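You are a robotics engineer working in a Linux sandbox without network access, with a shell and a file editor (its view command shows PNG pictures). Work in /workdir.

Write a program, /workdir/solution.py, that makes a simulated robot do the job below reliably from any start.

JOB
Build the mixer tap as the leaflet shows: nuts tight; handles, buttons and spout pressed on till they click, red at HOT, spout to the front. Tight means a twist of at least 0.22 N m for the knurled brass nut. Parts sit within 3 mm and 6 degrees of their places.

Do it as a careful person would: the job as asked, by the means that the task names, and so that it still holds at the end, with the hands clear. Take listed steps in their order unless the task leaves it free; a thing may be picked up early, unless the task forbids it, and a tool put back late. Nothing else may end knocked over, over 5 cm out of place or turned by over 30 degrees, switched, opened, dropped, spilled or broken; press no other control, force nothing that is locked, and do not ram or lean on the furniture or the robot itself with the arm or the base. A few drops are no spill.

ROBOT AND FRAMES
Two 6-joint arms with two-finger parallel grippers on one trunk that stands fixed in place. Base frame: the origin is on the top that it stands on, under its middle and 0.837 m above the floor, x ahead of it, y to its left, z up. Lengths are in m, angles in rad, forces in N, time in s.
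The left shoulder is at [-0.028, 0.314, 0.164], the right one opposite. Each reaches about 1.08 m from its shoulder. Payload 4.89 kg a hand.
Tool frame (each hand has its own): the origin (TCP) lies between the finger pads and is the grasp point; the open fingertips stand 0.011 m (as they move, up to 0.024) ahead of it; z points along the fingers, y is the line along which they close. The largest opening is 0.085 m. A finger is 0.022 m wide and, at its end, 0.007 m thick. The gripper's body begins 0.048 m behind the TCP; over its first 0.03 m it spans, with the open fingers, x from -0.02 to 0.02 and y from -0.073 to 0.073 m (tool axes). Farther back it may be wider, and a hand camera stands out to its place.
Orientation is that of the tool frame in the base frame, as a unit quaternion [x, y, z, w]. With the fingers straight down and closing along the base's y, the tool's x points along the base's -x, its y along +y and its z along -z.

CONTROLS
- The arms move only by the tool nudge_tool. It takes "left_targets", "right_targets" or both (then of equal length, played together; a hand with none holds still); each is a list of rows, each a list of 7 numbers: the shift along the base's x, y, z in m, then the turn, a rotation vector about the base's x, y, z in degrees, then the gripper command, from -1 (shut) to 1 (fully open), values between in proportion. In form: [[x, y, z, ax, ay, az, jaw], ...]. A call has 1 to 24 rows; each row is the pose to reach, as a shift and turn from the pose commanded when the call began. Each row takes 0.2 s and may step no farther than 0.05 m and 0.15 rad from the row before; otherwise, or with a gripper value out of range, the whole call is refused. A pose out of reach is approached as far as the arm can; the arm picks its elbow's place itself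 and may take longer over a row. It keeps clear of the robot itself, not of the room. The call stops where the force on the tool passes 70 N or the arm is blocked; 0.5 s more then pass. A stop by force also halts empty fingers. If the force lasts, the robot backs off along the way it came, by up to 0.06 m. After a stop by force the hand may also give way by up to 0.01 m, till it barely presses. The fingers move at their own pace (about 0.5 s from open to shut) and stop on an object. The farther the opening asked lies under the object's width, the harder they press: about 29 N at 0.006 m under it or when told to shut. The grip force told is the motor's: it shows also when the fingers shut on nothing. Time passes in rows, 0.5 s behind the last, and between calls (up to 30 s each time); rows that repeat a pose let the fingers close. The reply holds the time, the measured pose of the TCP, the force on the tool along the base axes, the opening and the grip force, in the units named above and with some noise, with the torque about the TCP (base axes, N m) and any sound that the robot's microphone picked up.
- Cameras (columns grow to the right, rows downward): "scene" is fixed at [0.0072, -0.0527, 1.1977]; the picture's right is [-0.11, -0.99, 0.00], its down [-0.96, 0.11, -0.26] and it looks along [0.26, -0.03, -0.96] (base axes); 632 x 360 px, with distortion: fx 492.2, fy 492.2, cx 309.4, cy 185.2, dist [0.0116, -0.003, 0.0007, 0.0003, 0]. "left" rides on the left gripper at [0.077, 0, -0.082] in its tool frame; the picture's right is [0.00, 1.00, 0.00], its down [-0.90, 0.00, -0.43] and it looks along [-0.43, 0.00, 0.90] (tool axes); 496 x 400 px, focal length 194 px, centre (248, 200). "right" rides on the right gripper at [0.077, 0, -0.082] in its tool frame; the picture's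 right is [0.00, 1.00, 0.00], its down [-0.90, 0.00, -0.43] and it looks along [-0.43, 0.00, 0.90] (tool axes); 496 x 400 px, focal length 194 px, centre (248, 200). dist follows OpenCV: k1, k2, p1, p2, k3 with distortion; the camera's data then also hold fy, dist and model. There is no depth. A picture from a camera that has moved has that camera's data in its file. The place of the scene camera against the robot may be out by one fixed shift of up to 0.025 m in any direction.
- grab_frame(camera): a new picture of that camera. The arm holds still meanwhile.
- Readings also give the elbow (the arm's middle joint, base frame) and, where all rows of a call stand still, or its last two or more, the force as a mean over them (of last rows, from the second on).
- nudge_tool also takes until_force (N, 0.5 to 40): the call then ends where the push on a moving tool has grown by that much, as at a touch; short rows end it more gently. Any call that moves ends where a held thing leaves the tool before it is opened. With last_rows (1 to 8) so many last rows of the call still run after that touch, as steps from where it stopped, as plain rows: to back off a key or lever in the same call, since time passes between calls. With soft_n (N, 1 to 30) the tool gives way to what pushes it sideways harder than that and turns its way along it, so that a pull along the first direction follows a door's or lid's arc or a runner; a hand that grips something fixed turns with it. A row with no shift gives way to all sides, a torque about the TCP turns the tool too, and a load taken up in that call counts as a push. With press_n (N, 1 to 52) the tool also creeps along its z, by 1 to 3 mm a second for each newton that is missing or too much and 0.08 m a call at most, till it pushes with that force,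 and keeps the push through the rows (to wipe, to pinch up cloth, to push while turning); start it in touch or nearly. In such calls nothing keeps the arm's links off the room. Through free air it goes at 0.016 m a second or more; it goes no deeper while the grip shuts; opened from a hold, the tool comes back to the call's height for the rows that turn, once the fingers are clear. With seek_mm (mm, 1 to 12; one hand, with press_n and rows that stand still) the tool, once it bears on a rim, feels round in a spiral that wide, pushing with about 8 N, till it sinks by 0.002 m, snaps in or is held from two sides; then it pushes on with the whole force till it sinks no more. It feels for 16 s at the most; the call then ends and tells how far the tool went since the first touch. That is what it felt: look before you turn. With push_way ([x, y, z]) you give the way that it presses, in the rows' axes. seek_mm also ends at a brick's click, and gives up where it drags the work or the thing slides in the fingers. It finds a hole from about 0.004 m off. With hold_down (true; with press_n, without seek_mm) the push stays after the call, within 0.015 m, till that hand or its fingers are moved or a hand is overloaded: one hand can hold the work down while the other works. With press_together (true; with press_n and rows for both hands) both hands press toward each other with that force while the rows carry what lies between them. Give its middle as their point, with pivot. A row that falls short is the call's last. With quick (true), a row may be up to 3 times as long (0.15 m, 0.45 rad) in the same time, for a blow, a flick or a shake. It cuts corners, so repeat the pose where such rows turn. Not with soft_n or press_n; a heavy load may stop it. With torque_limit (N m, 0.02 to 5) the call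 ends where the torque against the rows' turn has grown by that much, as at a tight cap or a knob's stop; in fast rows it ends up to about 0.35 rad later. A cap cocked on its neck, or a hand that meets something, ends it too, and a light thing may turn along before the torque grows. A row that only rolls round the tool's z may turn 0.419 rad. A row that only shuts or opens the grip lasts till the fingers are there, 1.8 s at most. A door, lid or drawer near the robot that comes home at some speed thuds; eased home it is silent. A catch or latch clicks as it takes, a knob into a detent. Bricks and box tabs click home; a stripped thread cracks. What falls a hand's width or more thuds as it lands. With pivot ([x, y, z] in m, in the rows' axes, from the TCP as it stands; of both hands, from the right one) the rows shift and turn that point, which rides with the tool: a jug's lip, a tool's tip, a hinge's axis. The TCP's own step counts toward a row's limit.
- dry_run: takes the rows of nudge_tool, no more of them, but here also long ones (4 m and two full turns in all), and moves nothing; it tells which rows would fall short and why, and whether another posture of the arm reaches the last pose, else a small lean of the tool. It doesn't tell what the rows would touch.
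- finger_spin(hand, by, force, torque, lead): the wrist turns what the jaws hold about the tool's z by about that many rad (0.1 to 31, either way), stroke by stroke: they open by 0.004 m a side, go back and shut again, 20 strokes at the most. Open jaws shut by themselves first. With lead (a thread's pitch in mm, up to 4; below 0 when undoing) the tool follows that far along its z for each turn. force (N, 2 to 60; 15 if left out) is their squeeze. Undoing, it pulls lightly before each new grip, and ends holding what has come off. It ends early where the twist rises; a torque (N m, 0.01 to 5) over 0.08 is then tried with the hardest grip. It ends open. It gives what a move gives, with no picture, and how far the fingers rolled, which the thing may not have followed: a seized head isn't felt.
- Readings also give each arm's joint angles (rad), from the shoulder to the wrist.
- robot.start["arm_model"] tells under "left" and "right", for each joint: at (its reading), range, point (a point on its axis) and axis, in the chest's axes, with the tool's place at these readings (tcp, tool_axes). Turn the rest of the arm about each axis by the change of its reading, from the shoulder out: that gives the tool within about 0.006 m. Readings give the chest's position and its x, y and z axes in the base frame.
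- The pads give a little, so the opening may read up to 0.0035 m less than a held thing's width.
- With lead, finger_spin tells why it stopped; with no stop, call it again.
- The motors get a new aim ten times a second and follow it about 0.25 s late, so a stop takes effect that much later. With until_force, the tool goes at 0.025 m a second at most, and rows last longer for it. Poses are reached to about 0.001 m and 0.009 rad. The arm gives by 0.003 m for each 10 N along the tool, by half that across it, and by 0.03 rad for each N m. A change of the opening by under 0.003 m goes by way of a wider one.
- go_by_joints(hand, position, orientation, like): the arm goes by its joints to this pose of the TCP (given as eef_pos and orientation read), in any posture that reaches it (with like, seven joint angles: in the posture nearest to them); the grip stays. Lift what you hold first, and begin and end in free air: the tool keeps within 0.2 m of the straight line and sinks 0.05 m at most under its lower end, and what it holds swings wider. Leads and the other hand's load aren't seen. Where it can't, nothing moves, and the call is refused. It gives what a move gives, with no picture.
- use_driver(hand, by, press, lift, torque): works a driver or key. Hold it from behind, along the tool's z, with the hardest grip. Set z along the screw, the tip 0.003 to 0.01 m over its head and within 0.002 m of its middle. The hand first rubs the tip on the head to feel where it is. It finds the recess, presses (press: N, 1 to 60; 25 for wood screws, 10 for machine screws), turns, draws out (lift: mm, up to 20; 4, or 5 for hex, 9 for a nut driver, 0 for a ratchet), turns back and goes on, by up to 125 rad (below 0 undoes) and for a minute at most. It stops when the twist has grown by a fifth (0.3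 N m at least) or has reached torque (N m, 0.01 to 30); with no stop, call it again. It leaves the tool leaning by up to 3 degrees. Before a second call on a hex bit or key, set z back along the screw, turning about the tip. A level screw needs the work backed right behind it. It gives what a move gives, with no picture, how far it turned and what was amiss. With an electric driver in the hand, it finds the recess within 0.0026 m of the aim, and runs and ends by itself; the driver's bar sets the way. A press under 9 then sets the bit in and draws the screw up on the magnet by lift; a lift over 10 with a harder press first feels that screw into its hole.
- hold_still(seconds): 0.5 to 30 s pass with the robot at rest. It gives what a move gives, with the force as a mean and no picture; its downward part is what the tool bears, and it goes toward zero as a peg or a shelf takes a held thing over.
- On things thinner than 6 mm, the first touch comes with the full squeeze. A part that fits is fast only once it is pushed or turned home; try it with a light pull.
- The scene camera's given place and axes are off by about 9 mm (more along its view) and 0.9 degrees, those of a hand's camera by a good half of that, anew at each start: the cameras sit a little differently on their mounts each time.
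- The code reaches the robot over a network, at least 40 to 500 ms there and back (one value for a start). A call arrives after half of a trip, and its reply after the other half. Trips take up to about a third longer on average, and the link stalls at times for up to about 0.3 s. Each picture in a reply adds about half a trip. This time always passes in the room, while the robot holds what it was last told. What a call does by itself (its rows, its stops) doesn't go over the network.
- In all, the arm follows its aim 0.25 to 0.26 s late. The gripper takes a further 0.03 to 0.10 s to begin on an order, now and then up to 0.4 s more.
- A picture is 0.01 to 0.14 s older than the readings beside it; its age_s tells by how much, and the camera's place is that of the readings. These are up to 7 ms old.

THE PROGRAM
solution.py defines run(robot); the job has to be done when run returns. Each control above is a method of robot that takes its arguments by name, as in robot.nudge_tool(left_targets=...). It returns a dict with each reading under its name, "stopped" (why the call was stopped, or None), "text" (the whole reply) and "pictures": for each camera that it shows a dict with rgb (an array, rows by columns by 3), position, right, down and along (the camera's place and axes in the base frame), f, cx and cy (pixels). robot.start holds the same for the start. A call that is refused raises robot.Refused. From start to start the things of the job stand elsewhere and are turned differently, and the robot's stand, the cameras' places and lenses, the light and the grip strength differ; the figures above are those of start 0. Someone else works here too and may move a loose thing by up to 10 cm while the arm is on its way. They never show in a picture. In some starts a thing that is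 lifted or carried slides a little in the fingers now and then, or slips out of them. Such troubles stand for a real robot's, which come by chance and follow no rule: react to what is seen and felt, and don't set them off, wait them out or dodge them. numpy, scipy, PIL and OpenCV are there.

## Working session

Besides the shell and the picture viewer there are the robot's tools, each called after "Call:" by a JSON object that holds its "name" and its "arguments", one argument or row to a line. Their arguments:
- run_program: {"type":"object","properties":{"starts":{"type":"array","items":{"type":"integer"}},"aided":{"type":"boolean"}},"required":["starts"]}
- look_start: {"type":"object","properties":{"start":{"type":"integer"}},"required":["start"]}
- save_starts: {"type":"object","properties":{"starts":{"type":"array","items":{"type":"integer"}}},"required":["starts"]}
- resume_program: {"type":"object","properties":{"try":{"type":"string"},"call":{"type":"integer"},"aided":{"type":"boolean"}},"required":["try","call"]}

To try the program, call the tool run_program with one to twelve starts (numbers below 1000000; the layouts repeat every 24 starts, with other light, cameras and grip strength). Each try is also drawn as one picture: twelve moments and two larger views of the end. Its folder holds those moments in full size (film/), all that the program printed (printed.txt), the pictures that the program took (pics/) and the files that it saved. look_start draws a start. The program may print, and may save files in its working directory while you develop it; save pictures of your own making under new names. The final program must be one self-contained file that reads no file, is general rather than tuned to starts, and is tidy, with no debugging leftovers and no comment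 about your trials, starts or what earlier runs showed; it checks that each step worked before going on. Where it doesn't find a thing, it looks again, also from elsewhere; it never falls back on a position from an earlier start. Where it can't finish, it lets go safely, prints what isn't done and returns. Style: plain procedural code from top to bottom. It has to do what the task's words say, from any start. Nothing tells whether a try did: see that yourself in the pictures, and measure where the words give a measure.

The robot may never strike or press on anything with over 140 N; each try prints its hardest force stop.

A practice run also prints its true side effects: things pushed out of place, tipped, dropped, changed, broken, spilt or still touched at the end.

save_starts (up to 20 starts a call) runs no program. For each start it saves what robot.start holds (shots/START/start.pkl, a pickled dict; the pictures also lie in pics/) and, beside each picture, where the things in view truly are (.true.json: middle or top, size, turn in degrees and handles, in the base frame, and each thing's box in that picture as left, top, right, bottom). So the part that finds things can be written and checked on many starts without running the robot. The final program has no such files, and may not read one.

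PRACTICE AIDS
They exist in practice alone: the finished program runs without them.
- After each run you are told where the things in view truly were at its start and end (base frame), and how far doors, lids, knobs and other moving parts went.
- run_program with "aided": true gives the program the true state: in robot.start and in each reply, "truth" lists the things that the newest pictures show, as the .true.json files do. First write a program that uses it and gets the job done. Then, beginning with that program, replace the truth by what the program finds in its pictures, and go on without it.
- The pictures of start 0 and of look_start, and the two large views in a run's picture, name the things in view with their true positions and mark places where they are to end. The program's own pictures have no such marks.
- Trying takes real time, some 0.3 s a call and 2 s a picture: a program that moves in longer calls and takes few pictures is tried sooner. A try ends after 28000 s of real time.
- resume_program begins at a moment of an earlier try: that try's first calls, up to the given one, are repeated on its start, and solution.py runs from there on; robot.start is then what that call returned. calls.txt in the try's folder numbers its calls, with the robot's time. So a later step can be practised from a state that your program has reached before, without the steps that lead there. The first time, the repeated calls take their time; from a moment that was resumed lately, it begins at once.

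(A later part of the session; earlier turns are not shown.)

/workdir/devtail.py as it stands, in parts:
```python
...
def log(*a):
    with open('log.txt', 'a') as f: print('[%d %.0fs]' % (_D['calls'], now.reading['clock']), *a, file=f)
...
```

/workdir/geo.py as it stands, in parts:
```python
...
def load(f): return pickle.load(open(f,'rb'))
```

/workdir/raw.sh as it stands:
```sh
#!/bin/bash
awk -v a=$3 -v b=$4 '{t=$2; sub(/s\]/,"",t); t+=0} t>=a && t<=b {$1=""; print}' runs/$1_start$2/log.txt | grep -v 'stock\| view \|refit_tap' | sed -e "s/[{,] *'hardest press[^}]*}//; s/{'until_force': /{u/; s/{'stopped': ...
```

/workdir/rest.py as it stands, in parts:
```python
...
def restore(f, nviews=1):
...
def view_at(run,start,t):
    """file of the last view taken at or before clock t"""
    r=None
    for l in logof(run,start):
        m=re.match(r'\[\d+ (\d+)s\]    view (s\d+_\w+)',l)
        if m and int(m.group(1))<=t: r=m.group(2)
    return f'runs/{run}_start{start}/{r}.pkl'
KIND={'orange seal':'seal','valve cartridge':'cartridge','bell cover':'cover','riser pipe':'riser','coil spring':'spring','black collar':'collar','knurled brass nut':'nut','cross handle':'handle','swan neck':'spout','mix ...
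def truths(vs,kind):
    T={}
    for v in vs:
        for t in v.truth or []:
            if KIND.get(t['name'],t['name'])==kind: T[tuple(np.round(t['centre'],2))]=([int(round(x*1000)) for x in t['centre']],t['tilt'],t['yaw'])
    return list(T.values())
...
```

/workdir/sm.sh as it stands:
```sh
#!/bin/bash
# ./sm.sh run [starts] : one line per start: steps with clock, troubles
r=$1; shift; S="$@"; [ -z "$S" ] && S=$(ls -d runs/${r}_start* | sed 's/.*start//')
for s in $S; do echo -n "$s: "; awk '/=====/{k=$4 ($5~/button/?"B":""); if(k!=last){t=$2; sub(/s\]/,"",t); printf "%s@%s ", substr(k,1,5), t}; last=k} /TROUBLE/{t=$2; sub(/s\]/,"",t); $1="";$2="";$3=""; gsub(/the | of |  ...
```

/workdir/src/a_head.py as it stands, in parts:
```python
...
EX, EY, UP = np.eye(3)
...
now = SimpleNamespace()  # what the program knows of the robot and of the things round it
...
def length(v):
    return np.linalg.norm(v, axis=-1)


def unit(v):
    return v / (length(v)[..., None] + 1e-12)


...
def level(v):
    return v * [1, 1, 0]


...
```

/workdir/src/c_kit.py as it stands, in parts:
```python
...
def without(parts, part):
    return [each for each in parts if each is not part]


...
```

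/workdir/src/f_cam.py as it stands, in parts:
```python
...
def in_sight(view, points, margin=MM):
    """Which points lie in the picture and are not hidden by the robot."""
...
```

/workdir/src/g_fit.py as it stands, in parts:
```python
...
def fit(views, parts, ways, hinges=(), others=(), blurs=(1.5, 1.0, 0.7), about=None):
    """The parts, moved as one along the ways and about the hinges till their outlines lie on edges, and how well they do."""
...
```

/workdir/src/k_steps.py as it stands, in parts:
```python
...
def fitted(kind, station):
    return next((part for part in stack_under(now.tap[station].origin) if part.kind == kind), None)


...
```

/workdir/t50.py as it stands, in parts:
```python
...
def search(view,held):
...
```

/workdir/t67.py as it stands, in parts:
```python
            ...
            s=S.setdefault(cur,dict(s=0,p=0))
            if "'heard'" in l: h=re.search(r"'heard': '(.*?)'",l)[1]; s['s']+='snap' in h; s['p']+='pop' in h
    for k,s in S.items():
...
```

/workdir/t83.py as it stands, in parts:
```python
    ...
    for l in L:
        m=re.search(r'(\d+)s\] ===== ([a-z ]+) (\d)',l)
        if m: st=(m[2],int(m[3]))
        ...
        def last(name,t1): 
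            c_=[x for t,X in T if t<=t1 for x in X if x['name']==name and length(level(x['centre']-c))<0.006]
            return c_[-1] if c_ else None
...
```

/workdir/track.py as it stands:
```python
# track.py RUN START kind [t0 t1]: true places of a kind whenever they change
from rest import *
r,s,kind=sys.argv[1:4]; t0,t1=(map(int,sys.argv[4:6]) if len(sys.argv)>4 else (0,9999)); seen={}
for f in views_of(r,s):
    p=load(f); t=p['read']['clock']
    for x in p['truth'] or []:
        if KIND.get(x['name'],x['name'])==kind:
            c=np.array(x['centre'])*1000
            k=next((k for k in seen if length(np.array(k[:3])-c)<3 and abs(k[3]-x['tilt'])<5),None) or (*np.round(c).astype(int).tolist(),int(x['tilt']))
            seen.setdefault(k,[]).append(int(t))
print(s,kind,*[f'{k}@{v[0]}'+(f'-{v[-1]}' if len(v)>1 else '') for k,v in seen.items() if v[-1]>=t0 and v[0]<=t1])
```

```bash
cd /workdir && ./raw.sh 039 618 1290 1330 130 | cut -c1-130;  ./raw.sh 039 618 1470 1500 130 | cut -c1-130; ./sm.sh 039 618 | cut -c200-900
```

```text
1290s] R 24 [359.5 -135.3 161.2] F [0.2 -0.2 -0.6] w 0.0358
1291s] R 3 [343.3 -96. 153.1] F [0.1 0.4 -0.9] w 0.0358
1292s] SHIFTED [0.1 0. 0.6] [-0. -7.1 0. ]
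1296s] R 7 [324. -98.3 189.7] F [0.6 0.4 -0.5] w 0.0358
1297s] SHIFTED [0. 0. 0.7] [-0. -7.1 0. ]
1297s] refit_load True [0. 0. 0.7] turn [-0. -7.1 0. ] TRUTH-est [-0.2 0.7 -2.2] tilt 5 yaw -43.0
1297s] guide 0.61 socket top-socket [0. 0. 0.]
1301s] R 6 [345.1 -124.9 159.3] F [0.8 -0.2 -1.3] w 0.0358
1302s] R 4 {u5} [343.9 -122.4 146. ] F [-0.2 -0.2 -1.4] w 0.0358 foot [-0.7 0.8 112.1]
1304s] R 3 {u3.5} [343.8 -122.5 137.4] F [-1.0 0.2 -0.2] w 0.0358 foot [-0.8 0.7 103.5]
1305s] R 2 [343.8 -122.5 137.5] F [0.4 -0.3 -0.4] w 0.0358
1306s] R 2 [343.8 -122.8 136.6] F [-0.4 0.0 -1.0] w 0.0358
1308s] R 2 [344.5 -123.3 136.4] F [-0.6 0.3 -0.2] w 0.0358
1309s] R 24 {u3.5} [344.6 -122.8 135.9] F [-0.8 0.5 -0.3] w 0.0358 foot [0.2 0.2 102. ] TOUCH3
1311s] R 6 {p10.0} [344.7 -123.4 118.6] F [-1.3 -2.6 1.1] w 0.0358 foot [0.2 -0.5 84.7]
1311s] seated foot [0.2 -0.5 84.7] clicked False
1311s] press_home
1313s] R 6 {p14.0} [344.5 -124.1 117. ] F [-2.9 -6.5 11.2] w 0.0358 snap
1314s] R 3 [344.3 -122.5 115.3] F [0.0 -0.1 0.8] w 0.046 pop
1316s] R 2 [344.4 -122.6 115.3] F [-1.1 -0.3 0.6] w 0.046
1317s] R 2 [344.4 -124.2 116.3] F [0.8 -0.2 0.1] w 0.046
1318s] R 2 [344.9 -124.5 116.3] F [0.8 0.1 -0.2] w 0.0359
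1320s] R 6 {p14.0} [344.7 -124.3 116.4] F [-2.3 -1.6 14.6] w 0.0359 snap pop
1322s] R 6 {p21.0} [344.7 -124.3 116.4] F [-4.2 -3.2 19.5] w 0.0359
1324s] R 3 [344.3 -125.6 111.5] F [-0.1 0.5 0.5] w 0.046 pop
1325s] R 2 [344.3 -125.6 111.4] F [1.2 0.2 0.1] w 0.046
1326s] R 2 [344.3 -125.6 111.5] F [0.3 -0.7 0.0] w 0.046
1327s] R 2 [345.3 -124. 144.2] F [-0.1 -0.3 -0.3] w 0.046
1327s] TROUBLE the handle does not click on
1327s] ===== handle 3
1327s] plan handle R lean 0 [0. 0.] open 51 tilt 0 [344.5 -124.2 82. ] world -0 -0 seat
1328s] R 2 [345. -122.3 146. ] F [0.1 0.4 0.1] w 0.0511
1330s] colour 0.82 score 0.57 handle
1330s] closer [-0. -0.2 0. ] TRUTH-est [-0.5 0.4 -1.5] tilt 0 yaw -43.0
1471s] R 4 {u3.5} [232.3 -20.1 141.7] F [-0.3 -0.3 -0.6] w 0.0176 foot [0.2 0.7 113.7]
1472s] R 2 [232.4 -20. 141.6] F [-0.5 0.0 0.1] w 0.0176
1473s] R 2 [232.4 -20.1 142.4] F [-0.3 -0.5 0.1] w 0.0176
1474s] R 2 [231.9 -21. 142.4] F [0.1 0.5 0.2] w 0.0176
1477s] R 14 {u3.5} [231.7 -20.9 133.2] F [-0.4 -0.2 1.2] w 0.0176 foot [-0.4 -0.1 105.2] {'stopped': 'stopped in row 11 (right han
1477s] seated foot [-0.4 -0.1 105.2] clicked True
1477s] press_home
1479s] R 6 {p14.0} [231.8 -20.8 133.1] F [-7.2 -3.6 15.3] w 0.0176
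1481s] R 3 [233.5 -20.7 131.9] F [0.0 -0.1 -0.5] w 0.0267 pop
1482s] R 2 [233.4 -20.8 131.8] F [-0.6 -0.3 -0.5] w 0.0267
1483s] R 2 [231.8 -20.2 134.6] F [0.0 0.2 0.5] w 0.0267
1484s] R 2 [232. -20.7 134.7] F [1.0 -2.1 1.5] w 0.0174
1486s] R 6 {p14.0} [232.1 -20.7 134.7] F [-3.4 -4.5 15.1] w 0.0174
1488s] R 6 {p21.0} [232.2 -20.7 134.6] F [-4.0 -5.5 23.8] w 0.0174
1490s] R 3 [232.6 -19.9 130.2] F [0.0 -0.4 -0.3] w 0.0263
1491s] R 2 [232.6 -19.9 130.2] F [0.6 -0.1 -0.3] w 0.0263
1492s] R 2 [232.6 -19.9 130.2] F [0.8 0.7 0.5] w 0.0263
1493s] R 2 [232.3 -20.4 160.6] F [0.3 -0.1 0.7] w 0.0263
1493s] TROUBLE the red button does not click on
1493s] ===== red button 1
1493s] plan red button R lean 0 [0. 0.] open 32 tilt 0 [233.1 -20.4 105. ] world -0 -0 seat
1496s] R 4 [232.6 -20.3 156. ] F [0.3 -0.2 0.6] w 0.0313
1497s] colour 0.49 score 0.70 red button
1497s] closer [-0.1 0.1 0. ] TRUTH-est [-0.2 -0.5 0. ] tilt 0 yaw 16.0
1498s] R 1 [234. -20.8 156.1] F [0.7 -0.5 0.4] w 0.0313
1500s] R 4 {u5} [234. -20.8 141.4] F [0.8 0.0 1.2] w 0.0313
t click on> redB@1437 <1493 red button does not click> <1516 a part slipped out finger> SV perch? sd blueB@1770 sprin@1833 colla@1894 spout@1947 END 2010s]
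```

```bash
cd /workdir && ./raw.sh 039 618 1502 1517 150; python3 track.py 039 618 "red button" 1400 2100;  python3 track.py 039 618 "handle" 1100 2100; ./raw.sh 039 618 1735 1770 130 | grep "p1\|p2\|snap\|pop\|stopped in"; echo; awk '/===== handle 1/{f=1} f' runs/038_start486/log.txt | grep -n "w 0.000\|w -0.0\|w 0.0 " | head -3 | cut -c1-60
```

```text
1502s] R 2 [232.7 -20.5 131.3] F [1.0 0.2 0.9] w 0.0313
1504s] R 2 [232.7 -20.5 131.5] F [-0.3 0.6 0.7] w 0.0173
1506s] R 4 [232.3 -19.9 151.3] F [0.3 -1.0 -0.4] w 0.0173 pop
1506s] load [0.3 0. 26.5] [0.004 -0. -1. ] w 17.3
1507s] R 1 [232.3 -18.7 159.4] F [-0.2 -0.5 -0.1] w 0.0173
1508s] R 3 [202.9 -21.2 157.4] F [0.6 -0.2 0.1] w 0.0173
1509s] refit_load False [0. 0. 0.] turn [0. 0. 0.] TRUTH-est [-0.2 0.4 0.1] tilt 1 yaw 15.0
1509s] guide 0.60 socket top-socket [0. 0. 0.]
1512s] R 3 [233.4 -21.2 161.7] F [0.0 0.2 -0.4] w 0.0173
1514s] R 4 {u5} [232.7 -19.6 150.1] F [0.6 -1.2 -0.3] w 0.0173 foot [-0. 0.8 123.6]
1515s] R 4 {u3.5} [232.9 -19.2 140.4] F [1.0 0.1 -0.7] w 0.0173 foot [0.2 1.2 113.9]
1516s] R 2 [232.4 -20. 140.2] F [-0.3 0.8 2.2] w 0.0
1516s] TROUBLE a part slipped out of the fingers
618 red button (248, -515, 24, 0)@13-1442 (203, -29, 138, 0)@1465 (233, -21, 110, 0)@1496-1999 (203, -21, 136, 1)@1509 (268, -229, 5, 0)@1708-1728 (232, 9, 138, 0)@1749
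618 handle (378, -491, 25, 0)@13-1161 (378, -570, 25, 0)@351-1268 (264, -18, 134, 3)@1187 (233, -20, 96, 0)@1260-1999 (343, -93, 132, 5)@1292 (324, -96, 168, 5)@1297 (344, -124, 95, 0)@1329-1999 (343, -94, 135, 1)@1343
1762s] L 14 {u3.5} [233.1 -21.6 131.4] F [1.7 1.5 -0.6] w 0.0177 foot [0.8 -0.1 105.1] {'stopped': 'stopped in row 10 (left hand):
1764s] L 6 {p14.0} [233. -21.6 131.3] F [0.1 1.3 14.6] w 0.0177

36:[616 1265s]    . nudge left 2  [253.5 -79.3 155.7] F [-0.
37:[617 1267s]    . nudge left 2 {'until_force': 5} [253.  -
38:[618 1268s]    . nudge left 3 {'until_force': 5} [253.5 -
```

```bash
cd /workdir && cat > t85.py <<'E'
# timeline of sounds and true handle heights
from rest import *
for d in sys.argv[1:]:
    d='runs/'+d.replace(':','_start'); L=open(d+'/log.txt').read().split('\n'); out=[]; on=False; last={}
    for l in L:
        m=re.search(r'(\d+)s\] ===== ([a-z ]+) (\d)',l)
        if m:
            on|=m[2]=='handle'
            if on: out.append(f' |{m[2][:4]}{m[3]}@{m[1]}:')
        if not on: continue
        m=re.search(r"'heard': '(.*?)'",l)
        if m: out.append(''.join(w[0] for w in m[1].split(', ')) if ',' not in m[1] else '('+''.join(w[0] for w in m[1].split(', '))+')')
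        if "'seconds': 12" in l: out.append('_')
        m=re.search(r'view (s\d+_\w+)',l)
        if m:
            p=load(f'{d}/{m[1]}.pkl'); S=[t for t in p['things'] if t[0]=='socket']
            for x in p['truth'] or []:
                for k in (0,2):
                    if x['name']=='cross handle' and length(level(x['centre']-S[k][1]))<0.004 and x['centre'][2]<0.1:
                        z=round(x['centre'][2]*1000)
                        if last.get(k)!=z: out.append(f'[h{k+1}={z}]'); last[k]=z
    print(d[5:],''.join(out))
E
python3 t85.py 039:603 039:604 039:615 039:618 039:619 039:622 039:623 039:600 039:602 039:611 039:620 039:621 038:486 038:489 037:336 037:356 037:358 037:340 037:347 037:339 035:318 035:325
```

```text
039_start603  |hand1@930:s[h1=96] |hand3@984:spspsp_spspsp_spspsps_pspsps_[h3=96] |red 1@1155:s |blue3@1193:s |spri2@1234: |coll2@1325: |spou2@1362:s
039_start604  |hand1@901:s[h1=96] |hand3@946:spspsps_ps[h3=96] |red 1@1031:s |blue3@1080:s |spri2@1121: |coll2@1184: |spou2@1227:s
039_start615  |hand1@1219:spspsp_spspsp_spspsps_pspsps_pspsps_[h1=96] |hand3@1472:s[h3=96] |red 1@1530:s |blue3@1581:s |spri2@1635: |coll2@1706: |spou2@1838:sp |spou2@1922:(tt)t |spou2@1990: |spou2@2214: |spou2@2383:
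039_start618  |hand1@1144:spspsps_psps[h1=96] |hand3@1261:sp(sp)p |hand3@1327:[h1=95][h3=95]spspsps_pspsps_[h3=96] |red 1@1437:sp |red 1@1493:[h3=95]p |red 1@1676:s |blue3@1770:s |spri2@1833: |coll2@1894: |spou2@1947:s
039_start619  |hand1@916:sps[h1=96] |hand3@970:pspspsp_spspsps_psps[h3=96][h1=95] |red 1@1113:s |blue3@1155:(ps)[h3=95] |spri2@1198: |coll2@1280: |spou2@1358: |spou2@1400: |spou2@1422: |spou2@1716:s
039_start622  |hand1@1117:spspsps_[h1=96] |hand3@1206:s[h3=96] |red 1@1266:s |blue3@1358:s |spri2@1403: |coll2@1484: |spou2@1555: |spou2@1602: |spou2@1624: |spou2@1688:s
039_start623  |hand1@1597:s[h1=96] |hand3@1652:spspsp_spspsps_pspsps_pspsps_pspsps_pspsps_pspsp_spspsp_spspsp_spspsp_spspsp_spspsp_spspsps_p |hand3@2103:[h3=95]spspspsp_spspsps_[h3=96] |red 1@2211:s |blue3@2253: |blue3@2297:s |spri2@2337:
039_start600  |hand1@961:s[h1=96] |hand3@1022:s[h3=96] |red 1@1074:s |blue3@1134:s |spri2@1191: |coll2@1272: |spou2@1342:sp |spou2@1401: |spou2@1474: |spou2@1525: |spou2@1575: |spou2@1643: |spou2@1711: |spou2@1765: |spou2@1823: |spou2@2113: |spou2@2301:
039_start602  |hand1@932:s[h1=96] |hand3@977:s[h3=96] |red 1@1023:s |blue3@1072:s |spri2@1117: |coll2@1181: |spou2@1234:s
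039_start611  |hand1@914:s[h1=96] |hand3@954:s[h3=96] |red 1@1008:s |blue3@1065:s |spri2@1107: |coll2@1213: |spou2@1287:s
039_start620  |hand1@1848:s[h1=96] |hand3@1890:s[h3=96] |red 1@1944:s |blue3@1990:s |spri2@2033: |coll2@2102: |spou2@2142:s
039_start621  |hand1@1117:s[h1=96] |hand3@1167:s |red 1@1225:s |blue3@1285:[h3=96]s |spri2@1327: |coll2@1401: |spou2@1454:s
038_start486  |hand1@1216:spsp |hand1@1278:[h1=95]spspsp |hand1@1336:spsp |hand1@1391:spsp |hand1@1439:spsp |hand1@1495:spspsp |hand1@1552:spspsp |hand1@1609:sps[h1=96] |hand3@1670: |hand3@1735:s |red 1@1883:[h3=96] |red 1@2045: |red 1@2050: |red 1@2071: |red 1@2076: |red 1@2126: |red 1@2319:
038_start489  |hand1@1128:s[h1=96] |hand3@1177:spsp |hand3@1254:[h3=95]spsp |hand3@1307:spsp |hand3@1362:spspsp |hand3@1413:spsp |hand3@1466:sps[h3=96] |red 1@1503: |red 1@1569:s |blue3@1614:s |spri2@1662: |coll2@1739: |spou2@1798: |spou2@1858: |spou2@1950:sp |spou2@2145:t |spou2@2369:
037_start336  |hand1@1552:s[h1=96] |hand3@1608: |hand3@1772: |hand3@2038: |hand3@2092:spspspspspsp |hand3@2177:spspspsp |hand3@2227: |hand3@2272:spspspspspsp |hand3@2343:spsps[h3=96] |red 1@2380: |red 1@2428: |red 1@2490:
037_start356  |hand1@1206:s[h1=96] |hand3@1261: |hand3@1330:spspspspspsp |hand3@1508:sps[h3=96] |red 1@1536: |red 1@1589:s |blue3@1646:s |spri2@1702: |coll2@1769: |spou2@1814:s
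037_start358  |hand1@1484:spspspspspspsp |hand1@1561:s[h1=96] |hand3@1590: |hand3@1649:(sp)ps[h1=95][h3=96] |red 1@1782:s |blue3@1848: |blue3@1896:s |spri2@1975: |coll2@2067: |coll2@2127: |coll2@2174: |spou2@2213:sp |spou2@2285: |spou2@2323:sp |spou2@2404:p
037_start340  |hand1@964:s |hand3@1016:spsps[h3=96] |red 1@1080:s |blue3@1134: |blue3@1180:[h1=96]s |spri2@1236:(tttt) |spri2@1434: |spri2@1460: |spri2@1676: |spri2@2014: |spri2@2249:
037_start347  |hand1@1998:spspspspspspsp |hand1@2096:spspspspspsp |hand1@2161:spsps[h1=96] |hand3@2203:spspspspspspsp |hand3@2307:spspspspspspsp |hand3@2365:spspspspspsp |hand3@2488:
037_start339  |hand1@1044:spspspspspsp |hand1@1131:spspspspspsp |hand1@1179:spspspspspspsp |hand1@1265:s[h1=96] |hand3@1306:spspspspspspsp |hand3@1389:spspspspspspsp |hand3@1446:spspspspspspsp |hand3@1720: |hand3@2145: |hand3@2285: |hand3@2430:
035_start318  |hand1@1050:spsp[h1=95] |hand3@1108:sp[h3=95] |red 1@1162: |red 1@1213:s |blue3@1296:s |spri2@1361: |spri2@1436: |spri2@1470: |spri2@1555: |coll2@1619: |spou2@1672: |spou2@1722: |spou2@1847:
035_start325  |hand1@1367:spsp[h1=95] |hand3@1418:spsp[h3=95] |red 1@1476: |red 1@1523: |red 1@1576:s |blue3@1621: |blue3@1650: |blue3@1669: |blue3@1686: |blue3@1698: |blue3@1710: |blue3@1722: |blue3@1734:
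```

```bash
cd /workdir && ./raw.sh 038 486 1250 1279 120; echo; ./raw.sh 039 619 1000 1016 130; echo; grep "pop, snap" -B2 -A3 runs/039_start619/log.txt | cut -c1-400 | sed "s/'hardest press.*//"; echo; ./raw.sh 035 318 1090 1108 120
```

```text
1250s] L 4 {u5} [249.3 -76.9 146.1] F [0.7 -0.8 0.7] w 0.0359 foot [-0.5 -0.2 113.1]
1251s] L 3 {u5} [249.2 -77.3 136.8] F [0.0 -0.4 0.1] w 0.0359 foot [-0.6 -1. 103.8]
1252s] L 2 [249.4 -77.5 136.8] F [0.4 0.6 -0.8] w 0.0359
1253s] L 2 [249.9 -76.6 136.2] F [1.0 -0.5 -0.1] w 0.0359
1255s] L 23 {u3.5} [250.1 -76.9 133.1] F [0.4 0.5 0.3] w 0.0359 foot [0.5 -0.3 100.1] TOUCH6
1257s] L 6 {p10.0} [250.3 -77. 120.2] F [1.4 -1.4 0.1] w 0.0359 foot [0.8 -0.5 87.2]
1257s] seated foot [0.8 -0.5 87.2] clicked False
1257s] press_home
1259s] L 6 {p14.0} [250.6 -76.9 114.5] F [1.1 2.3 14.0] w 0.0359 foot [0.8 -0.3 81.5] snap
1261s] L 2 [250.2 -75.1 109.8] F [0.9 -0.9 -0.4] w 0.0458 pop
1262s] L 2 [250.3 -75.2 110. ] F [-0.7 0.9 0.5] w 0.0458
1263s] L 2 [249.9 -75.9 150.4] F [0.2 0.3 -0.5] w 0.0458
1263s] FINGERTIPS handle
1264s] L 1 [253.6 -79.3 155.8] F [0.7 0.5 -0.8] w 0.0458
1265s] L 2 [253.5 -79.3 155.7] F [-0.2 -0.3 -0.2] w 0.0
1267s] L 2 {u5} [253. -78.7 150.4] F [0.0 0.1 0.1] w 0.0
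1268s] L 3 {u5} [253.5 -78. 140.2] F [-0.1 0.5 -0.1] w 0.0
1269s] L 2 [253.4 -77.9 140.3] F [0.8 0.2 -0.3] w 0.0
1270s] L 2 [254.1 -78.3 141.2] F [0.6 -0.1 -0.3] w 0.0
1273s] L 9 {u3.5} [254.1 -78.7 134.5] F [-0.2 -0.3 0.7] w 0.0 TOUCH9
1275s] L 6 {p13.0} [254.2 -78.7 134.5] F [-3.2 0.2 12.7] w 0.0 snap
1277s] L 5 [254.7 -78.5 152.9] F [0.3 0.5 0.0] w 0.0 pop
1278s] L 2 [254.6 -78.5 152.6] F [0.2 0.6 0.1] w 0.0462
1278s] TROUBLE the handle does not click on
1278s] ===== handle 1
1278s] plan handle L lean 0 [0. 0.] open 51 tilt 0 [252.2 -77.6 82. ] world -0 -0 seat

1001s] R 4 {u5} [444.7 -143.7 145.7] F [0.6 0.0 -1.0] w 0.0362 foot [-0.3 0.8 113. ]
1002s] R 4 {u3.5} [445.1 -143.6 135.7] F [-0.5 0.5 -1.3] w 0.0362 foot [0.1 0.9 103. ]
1003s] R 2 [444.9 -143.5 136.4] F [0.0 0.1 -0.7] w 0.0362
1004s] R 2 [444.6 -144.8 136.3] F [0.0 0.7 -0.9] w 0.0362
1006s] R 2 [444.6 -144.8 136.2] F [-0.2 -0.4 -0.9] w 0.0362
1006s] R 2 [444.6 -144.8 136. ] F [0.0 0.4 -0.4] w 0.0362
1008s] R 24 {u3.5} [445.3 -144.9 133.2] F [0.0 -0.2 0.2] w 0.0362 foot [0.3 -0.4 100.5] TOUCH5
1010s] R 6 {p10.0} [445.5 -144.8 133.1] F [-2.4 -1.4 10.2] w 0.0362 foot [0.5 -0.3 100.4] pop
1011s] R 3 [445.8 -145. 135.5] F [-0.7 0.4 -0.7] w 0.0362
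1013s] R 24 {u3.5} [445.7 -145.3 133.2] F [-1.2 0.1 0.3] w 0.0362 foot [0.7 -0.8 100.5] TOUCH4
1014s] R 6 {p10.0} [445.9 -145.2 133.1] F [-2.3 -0.8 10.1] w 0.0362 foot [0.9 -0.7 100.4]
1016s] R 3 [444.9 -145.1 135.5] F [0.4 -0.1 0.3] w 0.0362

[665 1187s]    . nudge right 2  [ 450.4 -144.8  142.6] F [0.1, -0.7, -0.7] w 0.0171   
[666 1188s]    . nudge right 2  [ 450.  -145.5  141. ] F [-0.4, -0.3, -0.4] w 0.0171   
[667 1190s]    . nudge right 14 {'until_force': 3.5} [ 450.  -144.8  132.8] F [0.2, 0.3, 0.6] w 0.0171 foot [  0.1   0.4 105.5]  {'stopped': 'stopped in row 10 (right hand): touch', 'heard': 'pop, snap'}
[667 1190s] seated foot [  0.1   0.4 105.5] clicked True
[667 1190s] press_home
[668 1192s]    . nudge right 6 {'press_n': 14.0, 'push_way': [0, 0, -1]} [ 450.1 -144.8  132.5] F [-2.6, -1.0, 11.6] w 0.0171   

1090s] R 23 {u3.5} [255.4 -78.3 133.4] F [1.1 -1.6 0.3] w 0.0355 foot [0.4 0.6 100.4] TOUCH5
1092s] R 6 {p10.0} [255.4 -79.3 118.1] F [-0.4 0.2 1.4] w 0.0355 foot [0.4 -0.4 85.1]
1092s] seated foot [0.4 -0.4 85.1] clicked False
1092s] press_home
1094s] R 6 {p6.0} [255.4 -79.1 116.5] F [-2.2 -0.7 3.1] w 0.0355 foot [0.4 -0.2 83.5]
1095s] R 1 [255.4 -79.1 116.4] F [-0.6 -0.2 -0.2] w 0.0355
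1097s] R 6 {p14.0} [255. -78.6 114. ] F [-6.0 -0.9 14.2] w 0.0355 foot [0.1 0.3 81. ] snap
1098s] R 1 [254.9 -78.6 114. ] F [-5.4 2.1 0.0] w 0.0355
1100s] R 2 [254.3 -78.7 114.1] F [0.4 0.1 0.3] w 0.0458 pop
1101s] R 2 [254.1 -78.7 114.6] F [-0.8 -0.1 1.6] w 0.0361 snap
1102s] R 9 {u2.5} [254.1 -78.7 114.6] F [-0.4 -0.1 0.0] w 0.0361 foot [-0.8 0.2 81.6] TOUCH2
1103s] R 1 [254.1 -78.6 114.6] F [-6.4 -2.8 5.1] w 0.0361
1103s] is_fast True clicked True True
1105s] R 2 [254.1 -78.7 114.6] F [0.6 -0.3 -0.6] w 0.0462 pop
1106s] R 2 [255.4 -78.3 145.7] F [-0.1 0.5 -0.5] w 0.0462
1108s] colour 0.88 score 0.49 handle
1108s] shows_seated True handle 1 score 0.49 dz -0.3 col 0.88
1108s] PLACED handle TRUTH-est [-1. -0.3 -1.5] tilt 0 yaw 22.0
1108s] ===== handle 3
1108s] plan handle R lean 7 [0 0] room 7.6 open 51 tilt 0 [377.4 -391.5 10. ] -> [195.4 62.9 82. ]
```

```bash
cd /workdir && cat t75.py | head -30; cat t73.py | head -20; sed -n 1,60p src/c_kit.py
```

```text
from rest import *
rows=[]
for d in ['038_start486','037_start336','038_start481','038_start493','037_start358','037_start356']:
    fs=sorted(glob.glob(f'runs/{d}/s[0-9]*.pkl'))
    for f in fs[20:]:
        p=pickle.load(open(f,'rb'))
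        T=[t for t in p['truth'] or [] if 'button' in t['name'] and (t['tilt']<3 or t['tilt']>177) and t['centre'][2]<0.03 and length(np.array(t['centre'])-p['position'])<0.29]
        if not T: continue
        try: v=restore(f)[0]
        except Exception as e: continue
        for t in T:
            top=np.array(t['centre'])+0.005*UP
            if not in_sight(v,top+ring(0.007,0,6)).all(): continue
            m,r=sample(v.planes,project(v,top+np.array([ring(0.0025,0,12),ring(0.0064,0,12)]))).mean(1)
            rows.append((t['tilt']>90,t['name'][0]=='r',r[0]-m[0],likeness(v,r,t['name']),r[0]-now.tint[v.hand][0],np.arccos(unit(v.place-top)[2])/DEG))
R=np.array(rows,float); np.save('cache/btn.npy',R)
U=R[R[:,0]==0]; print(len(U),np.percentile(U[:,2],[0,1,50,95,99,100]).round(2),np.percentile(U[:,3],[0,1,10,50]).round(2), np.percentile(U[:,4],[50,90,99,100]).round(2))
D=R[R[:,0]==1]; print(D[np.argsort(D[:,2])][:30,1:].round(2), len(D))
from rest import *
for s in (481,486,489,497,485,490):
    ser={}
    for f in views_of('038',s):
        p=pickle.load(open(f,'rb')); t=int(p['read']['clock'])
        if p['ntap']<4: continue
        socks=[np.array(x[1]) for x in p['things'][2:5]]
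        for q in p['truth'] or []:
            k=KIND.get(q['name'])
            if k=='plate': key=('plate',0)
            elif k in('cartridge','handle','nut'):
                d=[length(level(np.array(q['centre'])-c)) for c in socks]
                if min(d)>0.004 or np.argmin(d)==1: continue
                key=(k,int(np.argmin(d))+1)
            else: continue
            val=(*[int(round(x*1000)) for x in q['centre']],q['tilt'],int(q['yaw']))
            L=ser.setdefault(key,[])
            if not L or L[-1][0]!=val: L.append((val,t))
    print('##',s)
    for key in sorted(ser,key=lambda k:(k[1],k[0])):


# ---------------------------------------------------------------- the kit

def shape(pieces=(), loops=(), rods=(), slab=None, studs=(), bore=((-1, 0),)):
    """A shape from measures in mm, its foot at the origin.

    pieces: convex round bodies as (radius, height) from below; loops: further edges that show; rods: (end, end, radius);
    slab: half length, half width and height of a flat base; studs: (x, y, radius, top) of what stands on it;
    bore: its hollow as (radius, height) from below.
    """
    balls = [with_radius(ring(r, z, int(r + 3)), 0.0) for piece in pieces for r, z in spread(piece, 8)]
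    balls += [with_radius(spread([a, b], r), r) for a, b, r in rods]
    balls += [with_radius(ring(r, z, int(r + 3)) + [x, y, 0], 0.0) for x, y, r, top in studs for z in np.arange(top, 12, -8)]
    if slab:
        rim = np.array([(1, 1, 1), (-1, 1, 1), (-1, -1, 1), (1, -1, 1), (1, 1, 1)]) * slab
        loops, balls = [spread(rim, 10)[:-1], *loops], balls + [with_radius(spread(rim, 6), 0.0)]
    balls = np.vstack(balls) * MM
    low, high = (balls[:, :3] - balls[:, 3:]).min(0), (balls[:, :3] + balls[:, 3:]).max(0)
    return SimpleNamespace(pieces=[np.array(piece) * MM for piece in pieces], loops=[loop * MM for loop in loops],
                           rods=[(np.array(a) * MM, np.array(b) * MM, r * MM) for a, b, r in rods], slab=slab and np.array(slab) * MM,
                           bore=np.array(bore) * MM, balls=balls, middle=(low + high) / 2, height=high[2],
                           size=(length(balls[:, :3] - (low + high) / 2) + balls[:, 3]).max())


FOOT = [[(9, 0), (9, 8)], [(12.5, 8), (12.5, 10.5)]]
SWAN_NECK = [(0, 0, 30)] + [(52 - 52 * np.cos(a), 0, 63 + 52 * np.sin(a)) for a in np.linspace(0, np.pi, 9)] + [(104, 0, 56)]
CROSS = [EX, EY, -EX, -EY]
BUTTON = shape([[(8.8, 0), (8.8, 8.5), (7.8, 10)]], [ring(4.3, 0)])
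PEDESTALS = np.array([(-97.5, 119 - 60 * k, 19) for k in range(5)])
SHAPES = {
    "seal": shape([[(8.6, 0), (9, 0.6), (9, 5.4), (8.6, 6)]], [ring(3.8, 6), ring(3.8, 0)]),
    "riser": shape(FOOT + [[(7.5, 10.5), (7.5, 102)]], [ring(7.5, 102)]),
    "cartridge": shape(FOOT + [[(8.9, 10.5), (8.9, 26), (8.3, 26.6)], [(3.9, 26.6), (3.9, 52), (3.2, 52.6)]]),
    "nut": shape([[(18, 0), (18, 14.3), (17.3, 15)]], [ring(17.7, 14.7), ring(10, 15), ring(10, 12), ring(13.7, 0), ring(17.7, 0)],
                 bore=[(13.7, 11.9), (9.8, 12)]),
    "cover": shape([[(22, 0), (22, 17), (21, 23), (18, 28), (13, 32.5), (8, 34)]], [ring(4.7, 34), ring(21.5, 0)],
                   bore=[(20.5, 17), (16.5, 28), (4.7, 33)]),
    "handle": shape([[(9, 0), (9, 22), (8, 23)], [(3.5, 23), (3.5, 29)]], [ring(8.9, 0), ring(4.6, 0)],
                    rods=[(way * a + 17 * UP, way * 22.5 + 17 * UP, r) for way in CROSS for a, r in ((10, 3.7), (22.45, 5.8))]),
    "red button": BUTTON,
    "blue button": BUTTON,
    "spring": shape([[(12, 0), (12, 60)]], [ring(9, 60), ring(9, 0)]),
    "collar": shape([[(14, 0), (14, 10)]], [ring(14, 10), ring(14, 0), ring(8.5, 10), ring(8.5, 0)], bore=[(8.5, 0)]),
    "spout": shape([[(12, 0), (12, 24)]], [ring(10, z) + 104 * EX for z in (35, 54)],
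                   [(a, b, 8) for a, b in zip(SWAN_NECK, SWAN_NECK[1:])] + [((104, 0, 41), (104, 0, 50), 10)]),
    "socket": shape([[(25, 14), (25, 16.5), (22, 20)], [(22, 20), (22, 43.6)], [(13, 45.5), (13, 56)]],
                    [ring(22, 43.6), ring(13, 56), ring(10.3, 56)]),
    "plate": shape(slab=(120, 55, 12), loops=[ring(8.5, 12) + [x, -38, 0] for x in (-90, 90)],
                   rods=[((18 * k, 0, 28), (58 * k, 0, 28), 12) for k in (-1, 1)]),
    "tray": shape(slab=(128.5, 149, 10), studs=[(x, y, r, top + pin) for x, y, top in PEDESTALS for r, pin in ((6, 0), (3, 6))]
                  + [(97.5, y, 13, 16) for y in (123, 73, 24)] + [(32.5, y, 15, 13) for y in (114, 38)] + [(32.5, y, 3.5, 26) for y in (-36, -115)]
                  + [(-32.5, y, 10, 13) for y in (118, 56, -7, -64)] + [(-32.5, -123, 8, 28), (97.5, -28, 7, 30), (97.5, -132, 8, 44)]),
}
SOCKET_SPACING, RED_DOT, BLUE_DOT = 0.076, np.array([-0.09, -0.038, 0]), np.array([0.09, -0.038, 0])


def thing(kind, origin, axes=np.eye(3)):
    return SimpleNamespace(kind=kind, shape=SHAPES[kind], origin=np.asarray(origin, float), axes=axes)
```

```bash
cd /workdir && cat > t86.py <<'E'
from rest import *
rows=load('cache/pops.pk'); out=[]
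for r in rows[int(sys.argv[1])::2]:
    d='runs/'+r['run']; L=open(d+'/log.txt').read().split('\n'); s=r['s']; state=0; names=[]
    for l in L:
        if f'===== tighten {s}' in l: state=1
        elif state==1 and 'twist' in l: state=2
        elif state==2 and 'PLACED cover' in l and cur==s: break
        m=re.search(r'===== cover (\d)',l)
        if m: cur=int(m[1])
        m=re.search(r'view (s\d+_\w+)',l)
        if m and state==2: names.append(m[1])
    D=[]; TD=[]
    for n in names[:-1][:14]:
        try: v=restore(f'{d}/{n}.pkl')[0]
        except Exception as e: continue
        c,nu=fitted('cartridge',s),fitted('nut',s)
        if not c or not nu or fitted('cover',s) or length(v.place-c.origin)>0.26 or not in_sight(v,np.array([c.origin+0.052*UP,c.origin+0.03*UP+0.006*unit(level(v.place-c.origin))])+0.001*UP).all(): continue
        (c2,),s1=fit([v],[c],[EX,EY],[],without(now.tap,c)); (n2,_),s2=fit([v],[nu,now.tap[s]],[EX,EY],[],without(without(now.tap,nu),now.tap[s]))
        D.append(((c2.origin-c.origin)-(n2.origin-nu.origin))@r['A']*1e3)
    D=np.array(D).reshape(-1,3)[:,:2]
    if len(D): out.append((r['pops'],r['run'],s,len(D),np.median(D,0).round(2),D.std(0).round(2)))
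pickle.dump(out,open(f'/tmp/off{sys.argv[1]}.pk','wb'))
E
export OMP_NUM_THREADS=1; python3 t86.py 0 & python3 t86.py 1; wait; python3 - <<'E'
import pickle,numpy as np
O=sorted(sum((pickle.load(open(f'/tmp/off{k}.pk','rb')) for k in (0,1)),[]),key=lambda o:o[0])
import cv2
im=np.full((600,600,3),255,np.uint8); cv2.line(im,(300,0),(300,600),(0,0,0)); cv2.line(im,(0,300),(600,300),(0,0,0))
for r in (.5,1): cv2.circle(im,(300,300),int(r*200),(180,180,180))
for o in O: cv2.circle(im,(int(300+o[4][0]*200),int(300-o[4][1]*200)),4+min(o[0],12)//3,(0,0,255) if o[0] else (0,150,0),-1 if o[2]==1 else 2)
cv2.imwrite('v/a.png',im)
print('no pop',np.sort([np.hypot(*o[4]) for o in O if not o[0]]).round(2)); print('pop',[(o[0],round(float(np.hypot(*o[4])),2)) for o in O if o[0]]); print(np.median([o[5] for o in O],0),np.median([o[3] for o in O]))
E
```

```text
no pop [0.15 0.15 0.16 0.19 0.22 0.22 0.26 0.27 0.28 0.29 0.29 0.35 0.36 0.37
 0.4  0.42 0.43 0.45 0.47 0.48 0.49 0.5  0.51 0.51 0.52 0.56 0.62 0.63
 0.63 0.64 0.66 0.67 0.75 0.81 0.85 0.86 0.92 0.93 1.   1.01 1.11 1.11
 1.16 1.29 1.3  1.34 1.35 1.37 1.4 ]
pop [(1, 0.75), (1, 0.54), (2, 0.57), (2, 0.73), (2, 0.98), (2, 0.3), (2, 1.68), (2, 0.84), (3, 2.17), (4, 1.83), (5, 0.98), (7, 2.23), (7, 0.73), (9, 0.21), (9, 1.22), (11, 1.22), (12, 0.34), (12, 0.67), (14, 0.54), (15, 0.86), (15, 1.72), (18, 0.89), (18, 1.03), (19, 0.83), (20, 2.28), (21, 0.29), (47, 0.96)]
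[0.47 0.55] 5.0
```

View /workdir/v/a.png

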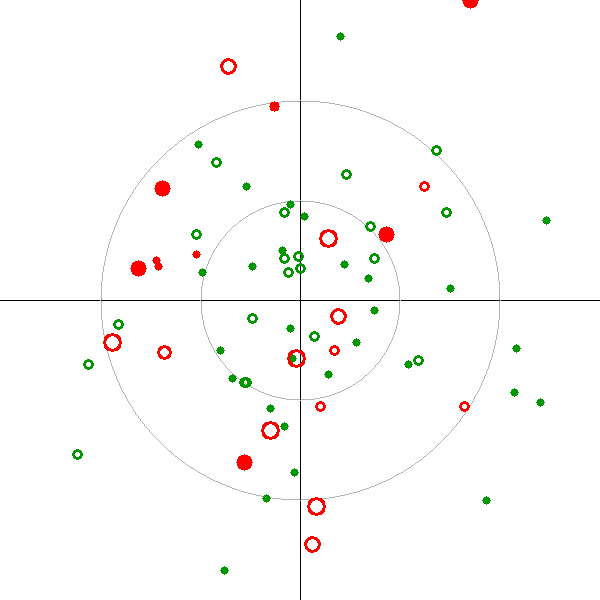

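```bash
cd /workdir && cat > t87.py <<'E'
from rest import *
A={}
for d in sorted(glob.glob('runs/03[5-9]_start*')):
    T=[]
    for f in sorted(glob.glob(d+'/s[0-9]*.pkl')):
        p=load(f); T.append((p['read']['clock'],p['truth'] or []))
    A[d[5:]]=T
pickle.dump(A,open('cache/truths.pk','wb'))
E
python3 t87.py; cat > t88.py <<'E'
from rest import *
from collections import Counter
A=load('cache/truths.pk'); G={0:[],1:[]}
for r in sorted(load('cache/pops.pk'),key=lambda r:r['pops']):
    seq=[]
    for t,X in A[r['run']]:
        g={KIND.get(x['name']):x for x in X if length(level(x['centre']-r['c']))<0.006 and x['centre'][2]<0.1}
        if 'cartridge' in g and 'nut' in g and g['nut']['foot_top_z'][0]<=g['cartridge']['foot_top_z'][0]+0.0001:
            seq.append((*np.round((np.array(g['cartridge']['centre'])-g['nut']['centre'])[:2]*1e3).astype(int).tolist(),g['cartridge']['yaw']-0*g['nut']['yaw']))
    C=Counter(s[:2] for s in seq)
    if seq: G[r['pops']>0].append(np.mean([abs(a)+abs(b) for a,b,_ in seq]))
    if r['pops']: print(r['run'],r['s'],r['pops'],dict(C), sorted(set(s[2] for s in seq)))
for k in G: print(k,len(G[k]),np.mean(G[k]),np.sort(G[k]).round(1))
E
python3 t88.py
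```

```text
035_start318 3 1 {(1, 0): 56} [128.0]
039_start619 1 1 {(-1, 0): 10, (0, 0): 82} [90.0]
035_start318 1 2 {(0, -1): 5, (1, 0): 56} [-58.0]
035_start324 3 2 {(1, 0): 89} [-46.0]
035_start325 1 2 {(-1, 0): 5, (0, -1): 10, (0, 0): 4} [-116.0]
035_start325 3 2 {(0, 1): 10, (0, 0): 8} [-51.0]
037_start340 3 2 {(-1, 0): 202} [-91.0]
037_start358 3 2 {(-1, 0): 10, (0, 0): 123} [16.0]
039_start622 1 3 {(-1, 0): 15, (0, 0): 51} [45.0, 46.0]
039_start604 3 4 {(-1, 0): 5, (0, 0): 36} [-92.0]
039_start618 1 5 {(0, 0): 19, (1, 1): 65} [80.0]
037_start356 3 7 {(-1, -1): 10, (0, -1): 58} [-41.0]
037_start358 1 7 {(-1, 0): 7, (0, 0): 71, (0, 1): 60} [-15.0]
039_start618 3 9 {(1, 0): 79} [-100.0]
039_start619 3 9 {(0, 1): 53} [-167.0]
038_start497 3 11 {(-1, 0): 24, (0, 0): 28} [40.0]
038_start489 3 12 {(1, 0): 14, (0, 0): 69} [12.0]
039_start603 3 12 {(1, 0): 38} [-58.0]
038_start481 1 14 {(1, -1): 10, (1, 0): 91} [115.0, 116.0]
037_start347 1 15 {(0, -1): 55, (-1, -1): 14, (0, 0): 8} [-88.0]
039_start615 1 15 {(0, 1): 18, (0, 0): 77} [-43.0]
037_start336 3 18 {(1, -1): 19} [-101.0]
038_start486 1 18 {(0, -1): 5, (0, 0): 8, (1, 0): 96} [-58.0]
037_start339 1 19 {(0, -1): 4, (0, 0): 13} [122.0, 123.0]
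037_start347 3 20 {(-1, 0): 51, (0, 0): 11} [-51.0]
037_start339 3 21 {(1, 0): 12, (0, 0): 148} [-58.0, -57.0]
039_start623 3 47 {(0, 0): 58, (-1, 0): 2, (-1, -1): 14} [172.0]
0 49 0.6145781978384974 [0.  0.  0.  0.  0.  0.  0.  0.  0.  0.  0.  0.1 0.1 0.1 0.1 0.1 0.2 0.2 0.2 0.3 0.3 0.4 0.5 0.6 0.7 0.7 0.7 0.7 0.9 0.9 0.9 1.  1.  1.  1.  1.  1.  1.  1.  1.1 1.1 1.1 1.1 1.1 1.1 1.2 1.7 1.9 2. ]
1 27 0.7229565341641576 [0.1 0.1 0.1 0.1 0.2 0.2 0.2 0.2 0.4 0.5 0.5 0.6 0.8 0.8 0.9 1.  1.  1.  1.  1.  1.  1.  1.1 1.1 1.1 1.5 2. ]
```

```bash
cd /workdir && cat > t89.py <<'E'
from rest import *
from collections import Counter,defaultdict
A=load('cache/truths.pk'); G=defaultdict(lambda:defaultdict(list))
for r in load('cache/pops.pk'):
    last={}
    for t,X in A[r['run']]:
        g={KIND.get(x['name'],'button'):x for x in X if length(level(x['centre']-r['c']))<0.006 and x['centre'][2]<0.113 and x['tilt']<3 and x['name']!='mixer body'}
        if 'nut' in g and g['nut']['centre'][2]>0.0575: del g['nut']
        if 'handle' in g:
            h=g.pop('handle')
            if h['centre'][2]<0.0965: g['h%d'%round(h['centre'][2]*1e3)]=h
        for a,b in itertools.combinations(sorted(g),2):
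            G[a,b][r['run'],r['s'],r['pops']>0].append(abs(np.round((np.array(g[a]['centre'])-g[b]['centre'])[:2]*1e3)).sum())
for k,v in sorted(G.items()):
    print(k,*['%s n=%d L1 %.2f'%('pop' if p else 'ok',len(m),np.mean(m)) for p in (0,1) if (m:=[np.mean(x) for kk,x in v.items() if kk[2]==p])],sep='   ')
# cartridge history
for r in load('cache/pops.pk'):
    if r['pops']>3 and r['run']>'038':
        for kind in ('valve cartridge','cross handle','mixer body'):
            seq=[]
            for t,X in A[r['run']]:
                for x in X:
                    if x['name']==kind and (length(level(x['centre']-r['c']))<0.006 or kind=='mixer body') and x['centre'][2]<0.1:
                        v=(*np.round(np.array(x['centre'])*1e3).astype(int).tolist(),int(x['yaw']))
                        if not seq or seq[-1][0]!=v: seq.append((v,int(t)))
            print(r['run'][-3:],r['s'],kind[6:10],*['%d,%d,%d/%d@%d'%(*v,t) for v,t in seq[:9]])
E
python3 t89.py
```

```text
('button', 'cartridge')   ok n=28 L1 0.50   pop n=11 L1 0.67
('button', 'cover')   ok n=29 L1 0.84   pop n=12 L1 0.70
('button', 'h95')   pop n=6 L1 0.17
('button', 'h96')   ok n=26 L1 0.04   pop n=5 L1 0.20
('button', 'nut')   ok n=28 L1 0.07   pop n=11 L1 0.06
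('button', 'seal')   ok n=20 L1 0.96   pop n=7 L1 1.53
('cartridge', 'cover')   ok n=49 L1 1.05   pop n=27 L1 1.08
('cartridge', 'h95')   pop n=11 L1 0.58
('cartridge', 'h96')   ok n=42 L1 0.56   pop n=19 L1 0.63
('cartridge', 'nut')   ok n=49 L1 0.61   pop n=27 L1 0.72
('cartridge', 'seal')   ok n=47 L1 1.10   pop n=24 L1 1.34
('cover', 'h95')   pop n=12 L1 0.78
('cover', 'h96')   ok n=43 L1 0.71   pop n=19 L1 0.71
('cover', 'nut')   ok n=49 L1 0.72   pop n=25 L1 0.80
('cover', 'seal')   ok n=37 L1 1.11   pop n=17 L1 1.43
('h95', 'nut')   pop n=11 L1 0.24
('h95', 'seal')   pop n=6 L1 1.56
('h96', 'nut')   ok n=43 L1 0.00   pop n=17 L1 0.11
('h96', 'seal')   ok n=32 L1 0.94   pop n=13 L1 1.35
('nut', 'seal')   ok n=39 L1 0.96   pop n=18 L1 1.05
481 1 cart 360,27,76/116@283 361,27,76/116@505 361,27,76/115@669
481 1 hand 360,27,97/-15@1118
481 1 body 341,-46,29/-104@13 340,-46,29/-105@669 341,-46,29/-105@913 340,-46,29/-105@1052 341,-46,29/-105@1118
486 1 cart 252,-79,74/-58@286 253,-79,74/-58@421 253,-78,74/-58@675
486 1 hand 252,-78,95/-68@1281 253,-78,95/-68@1555 252,-78,96/-68@1669
486 1 body 224,-8,28/112@14 224,-7,28/112@809 223,-7,28/112@926 224,-7,28/112@1555 223,-7,28/112@1568
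489 3 cart 390,-4,74/12@386 391,-4,74/12@714 390,-4,74/12@1176
489 3 hand 390,-4,95/-4@1256 390,-4,96/-4@1503
489 3 body 315,0,28/-4@13 314,0,28/-4@607 314,1,28/-4@819
497 3 cart 381,-172,75/41@334 380,-171,75/41@636 379,-171,75/40@745 379,-172,75/40@988 378,-172,75/40@1332 379,-172,75/40@1386 378,-172,75/40@1490 379,-172,75/40@1620 378,-172,75/40@1721
497 3 hand 379,-172,96/-12@1271 379,-172,96/-11@1620
497 3 body 396,-96,29/-101@15 395,-96,29/-102@745 395,-97,29/-102@988
603 3 cart 341,-48,74/-58@276 340,-49,74/-58@603
603 3 hand 339,-49,96/3@1154
603 3 body 344,-124,28/93@12 343,-124,28/93@466 344,-124,28/93@513 343,-124,28/93@603 343,-125,28/93@826
604 3 cart 317,-179,74/-93@307 316,-179,74/-92@531 315,-179,74/-92@629
604 3 hand 315,-179,96/-4@1030
604 3 body 322,-103,28/-94@12 321,-103,28/-94@687
615 1 cart 298,-55,74/-42@301 298,-53,74/-43@536 297,-53,74/-43@644 297,-54,74/-43@810 296,-54,74/-43@1054
615 1 hand 296,-54,96/-7@1472
615 1 body 287,-129,28/-98@12 286,-130,28/-98@810 285,-130,28/-98@1472
618 1 cart 233,-19,74/80@274 234,-19,74/80@512 233,-20,74/80@606 234,-20,74/80@1016
618 1 hand 233,-20,96/-43@1260 233,-20,95/-43@1329 233,-21,95/-43@1496 233,-20,95/-42@1521 233,-21,95/-42@1708
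618 1 body 289,-72,28/-43@13 288,-72,28/-43@761 289,-72,28/-43@1016
618 3 cart 345,-124,74/-100@335 344,-124,74/-100@606 345,-123,74/-100@667 345,-124,74/-100@761
618 3 hand 344,-124,95/-43@1329 344,-124,96/-43@1436 344,-124,95/-43@1496
618 3 body 289,-72,28/-43@13 288,-72,28/-43@761 289,-72,28/-43@1016
619 3 cart 447,-141,74/-167@272
619 3 hand 447,-142,96/1@1113 447,-142,95/2@1197
619 3 body 371,-144,28/2@12 371,-145,28/2@460
623 3 cart 392,-102,74/171@655 392,-102,74/172@747 392,-101,74/172@984 392,-102,74/172@2211
623 3 hand 392,-101,95/8@2105 393,-101,96/7@2211
623 3 body 318,-111,28/7@12 318,-111,28/8@747 317,-112,28/8@834 317,-111,28/8@984 317,-112,28/8@2211
```

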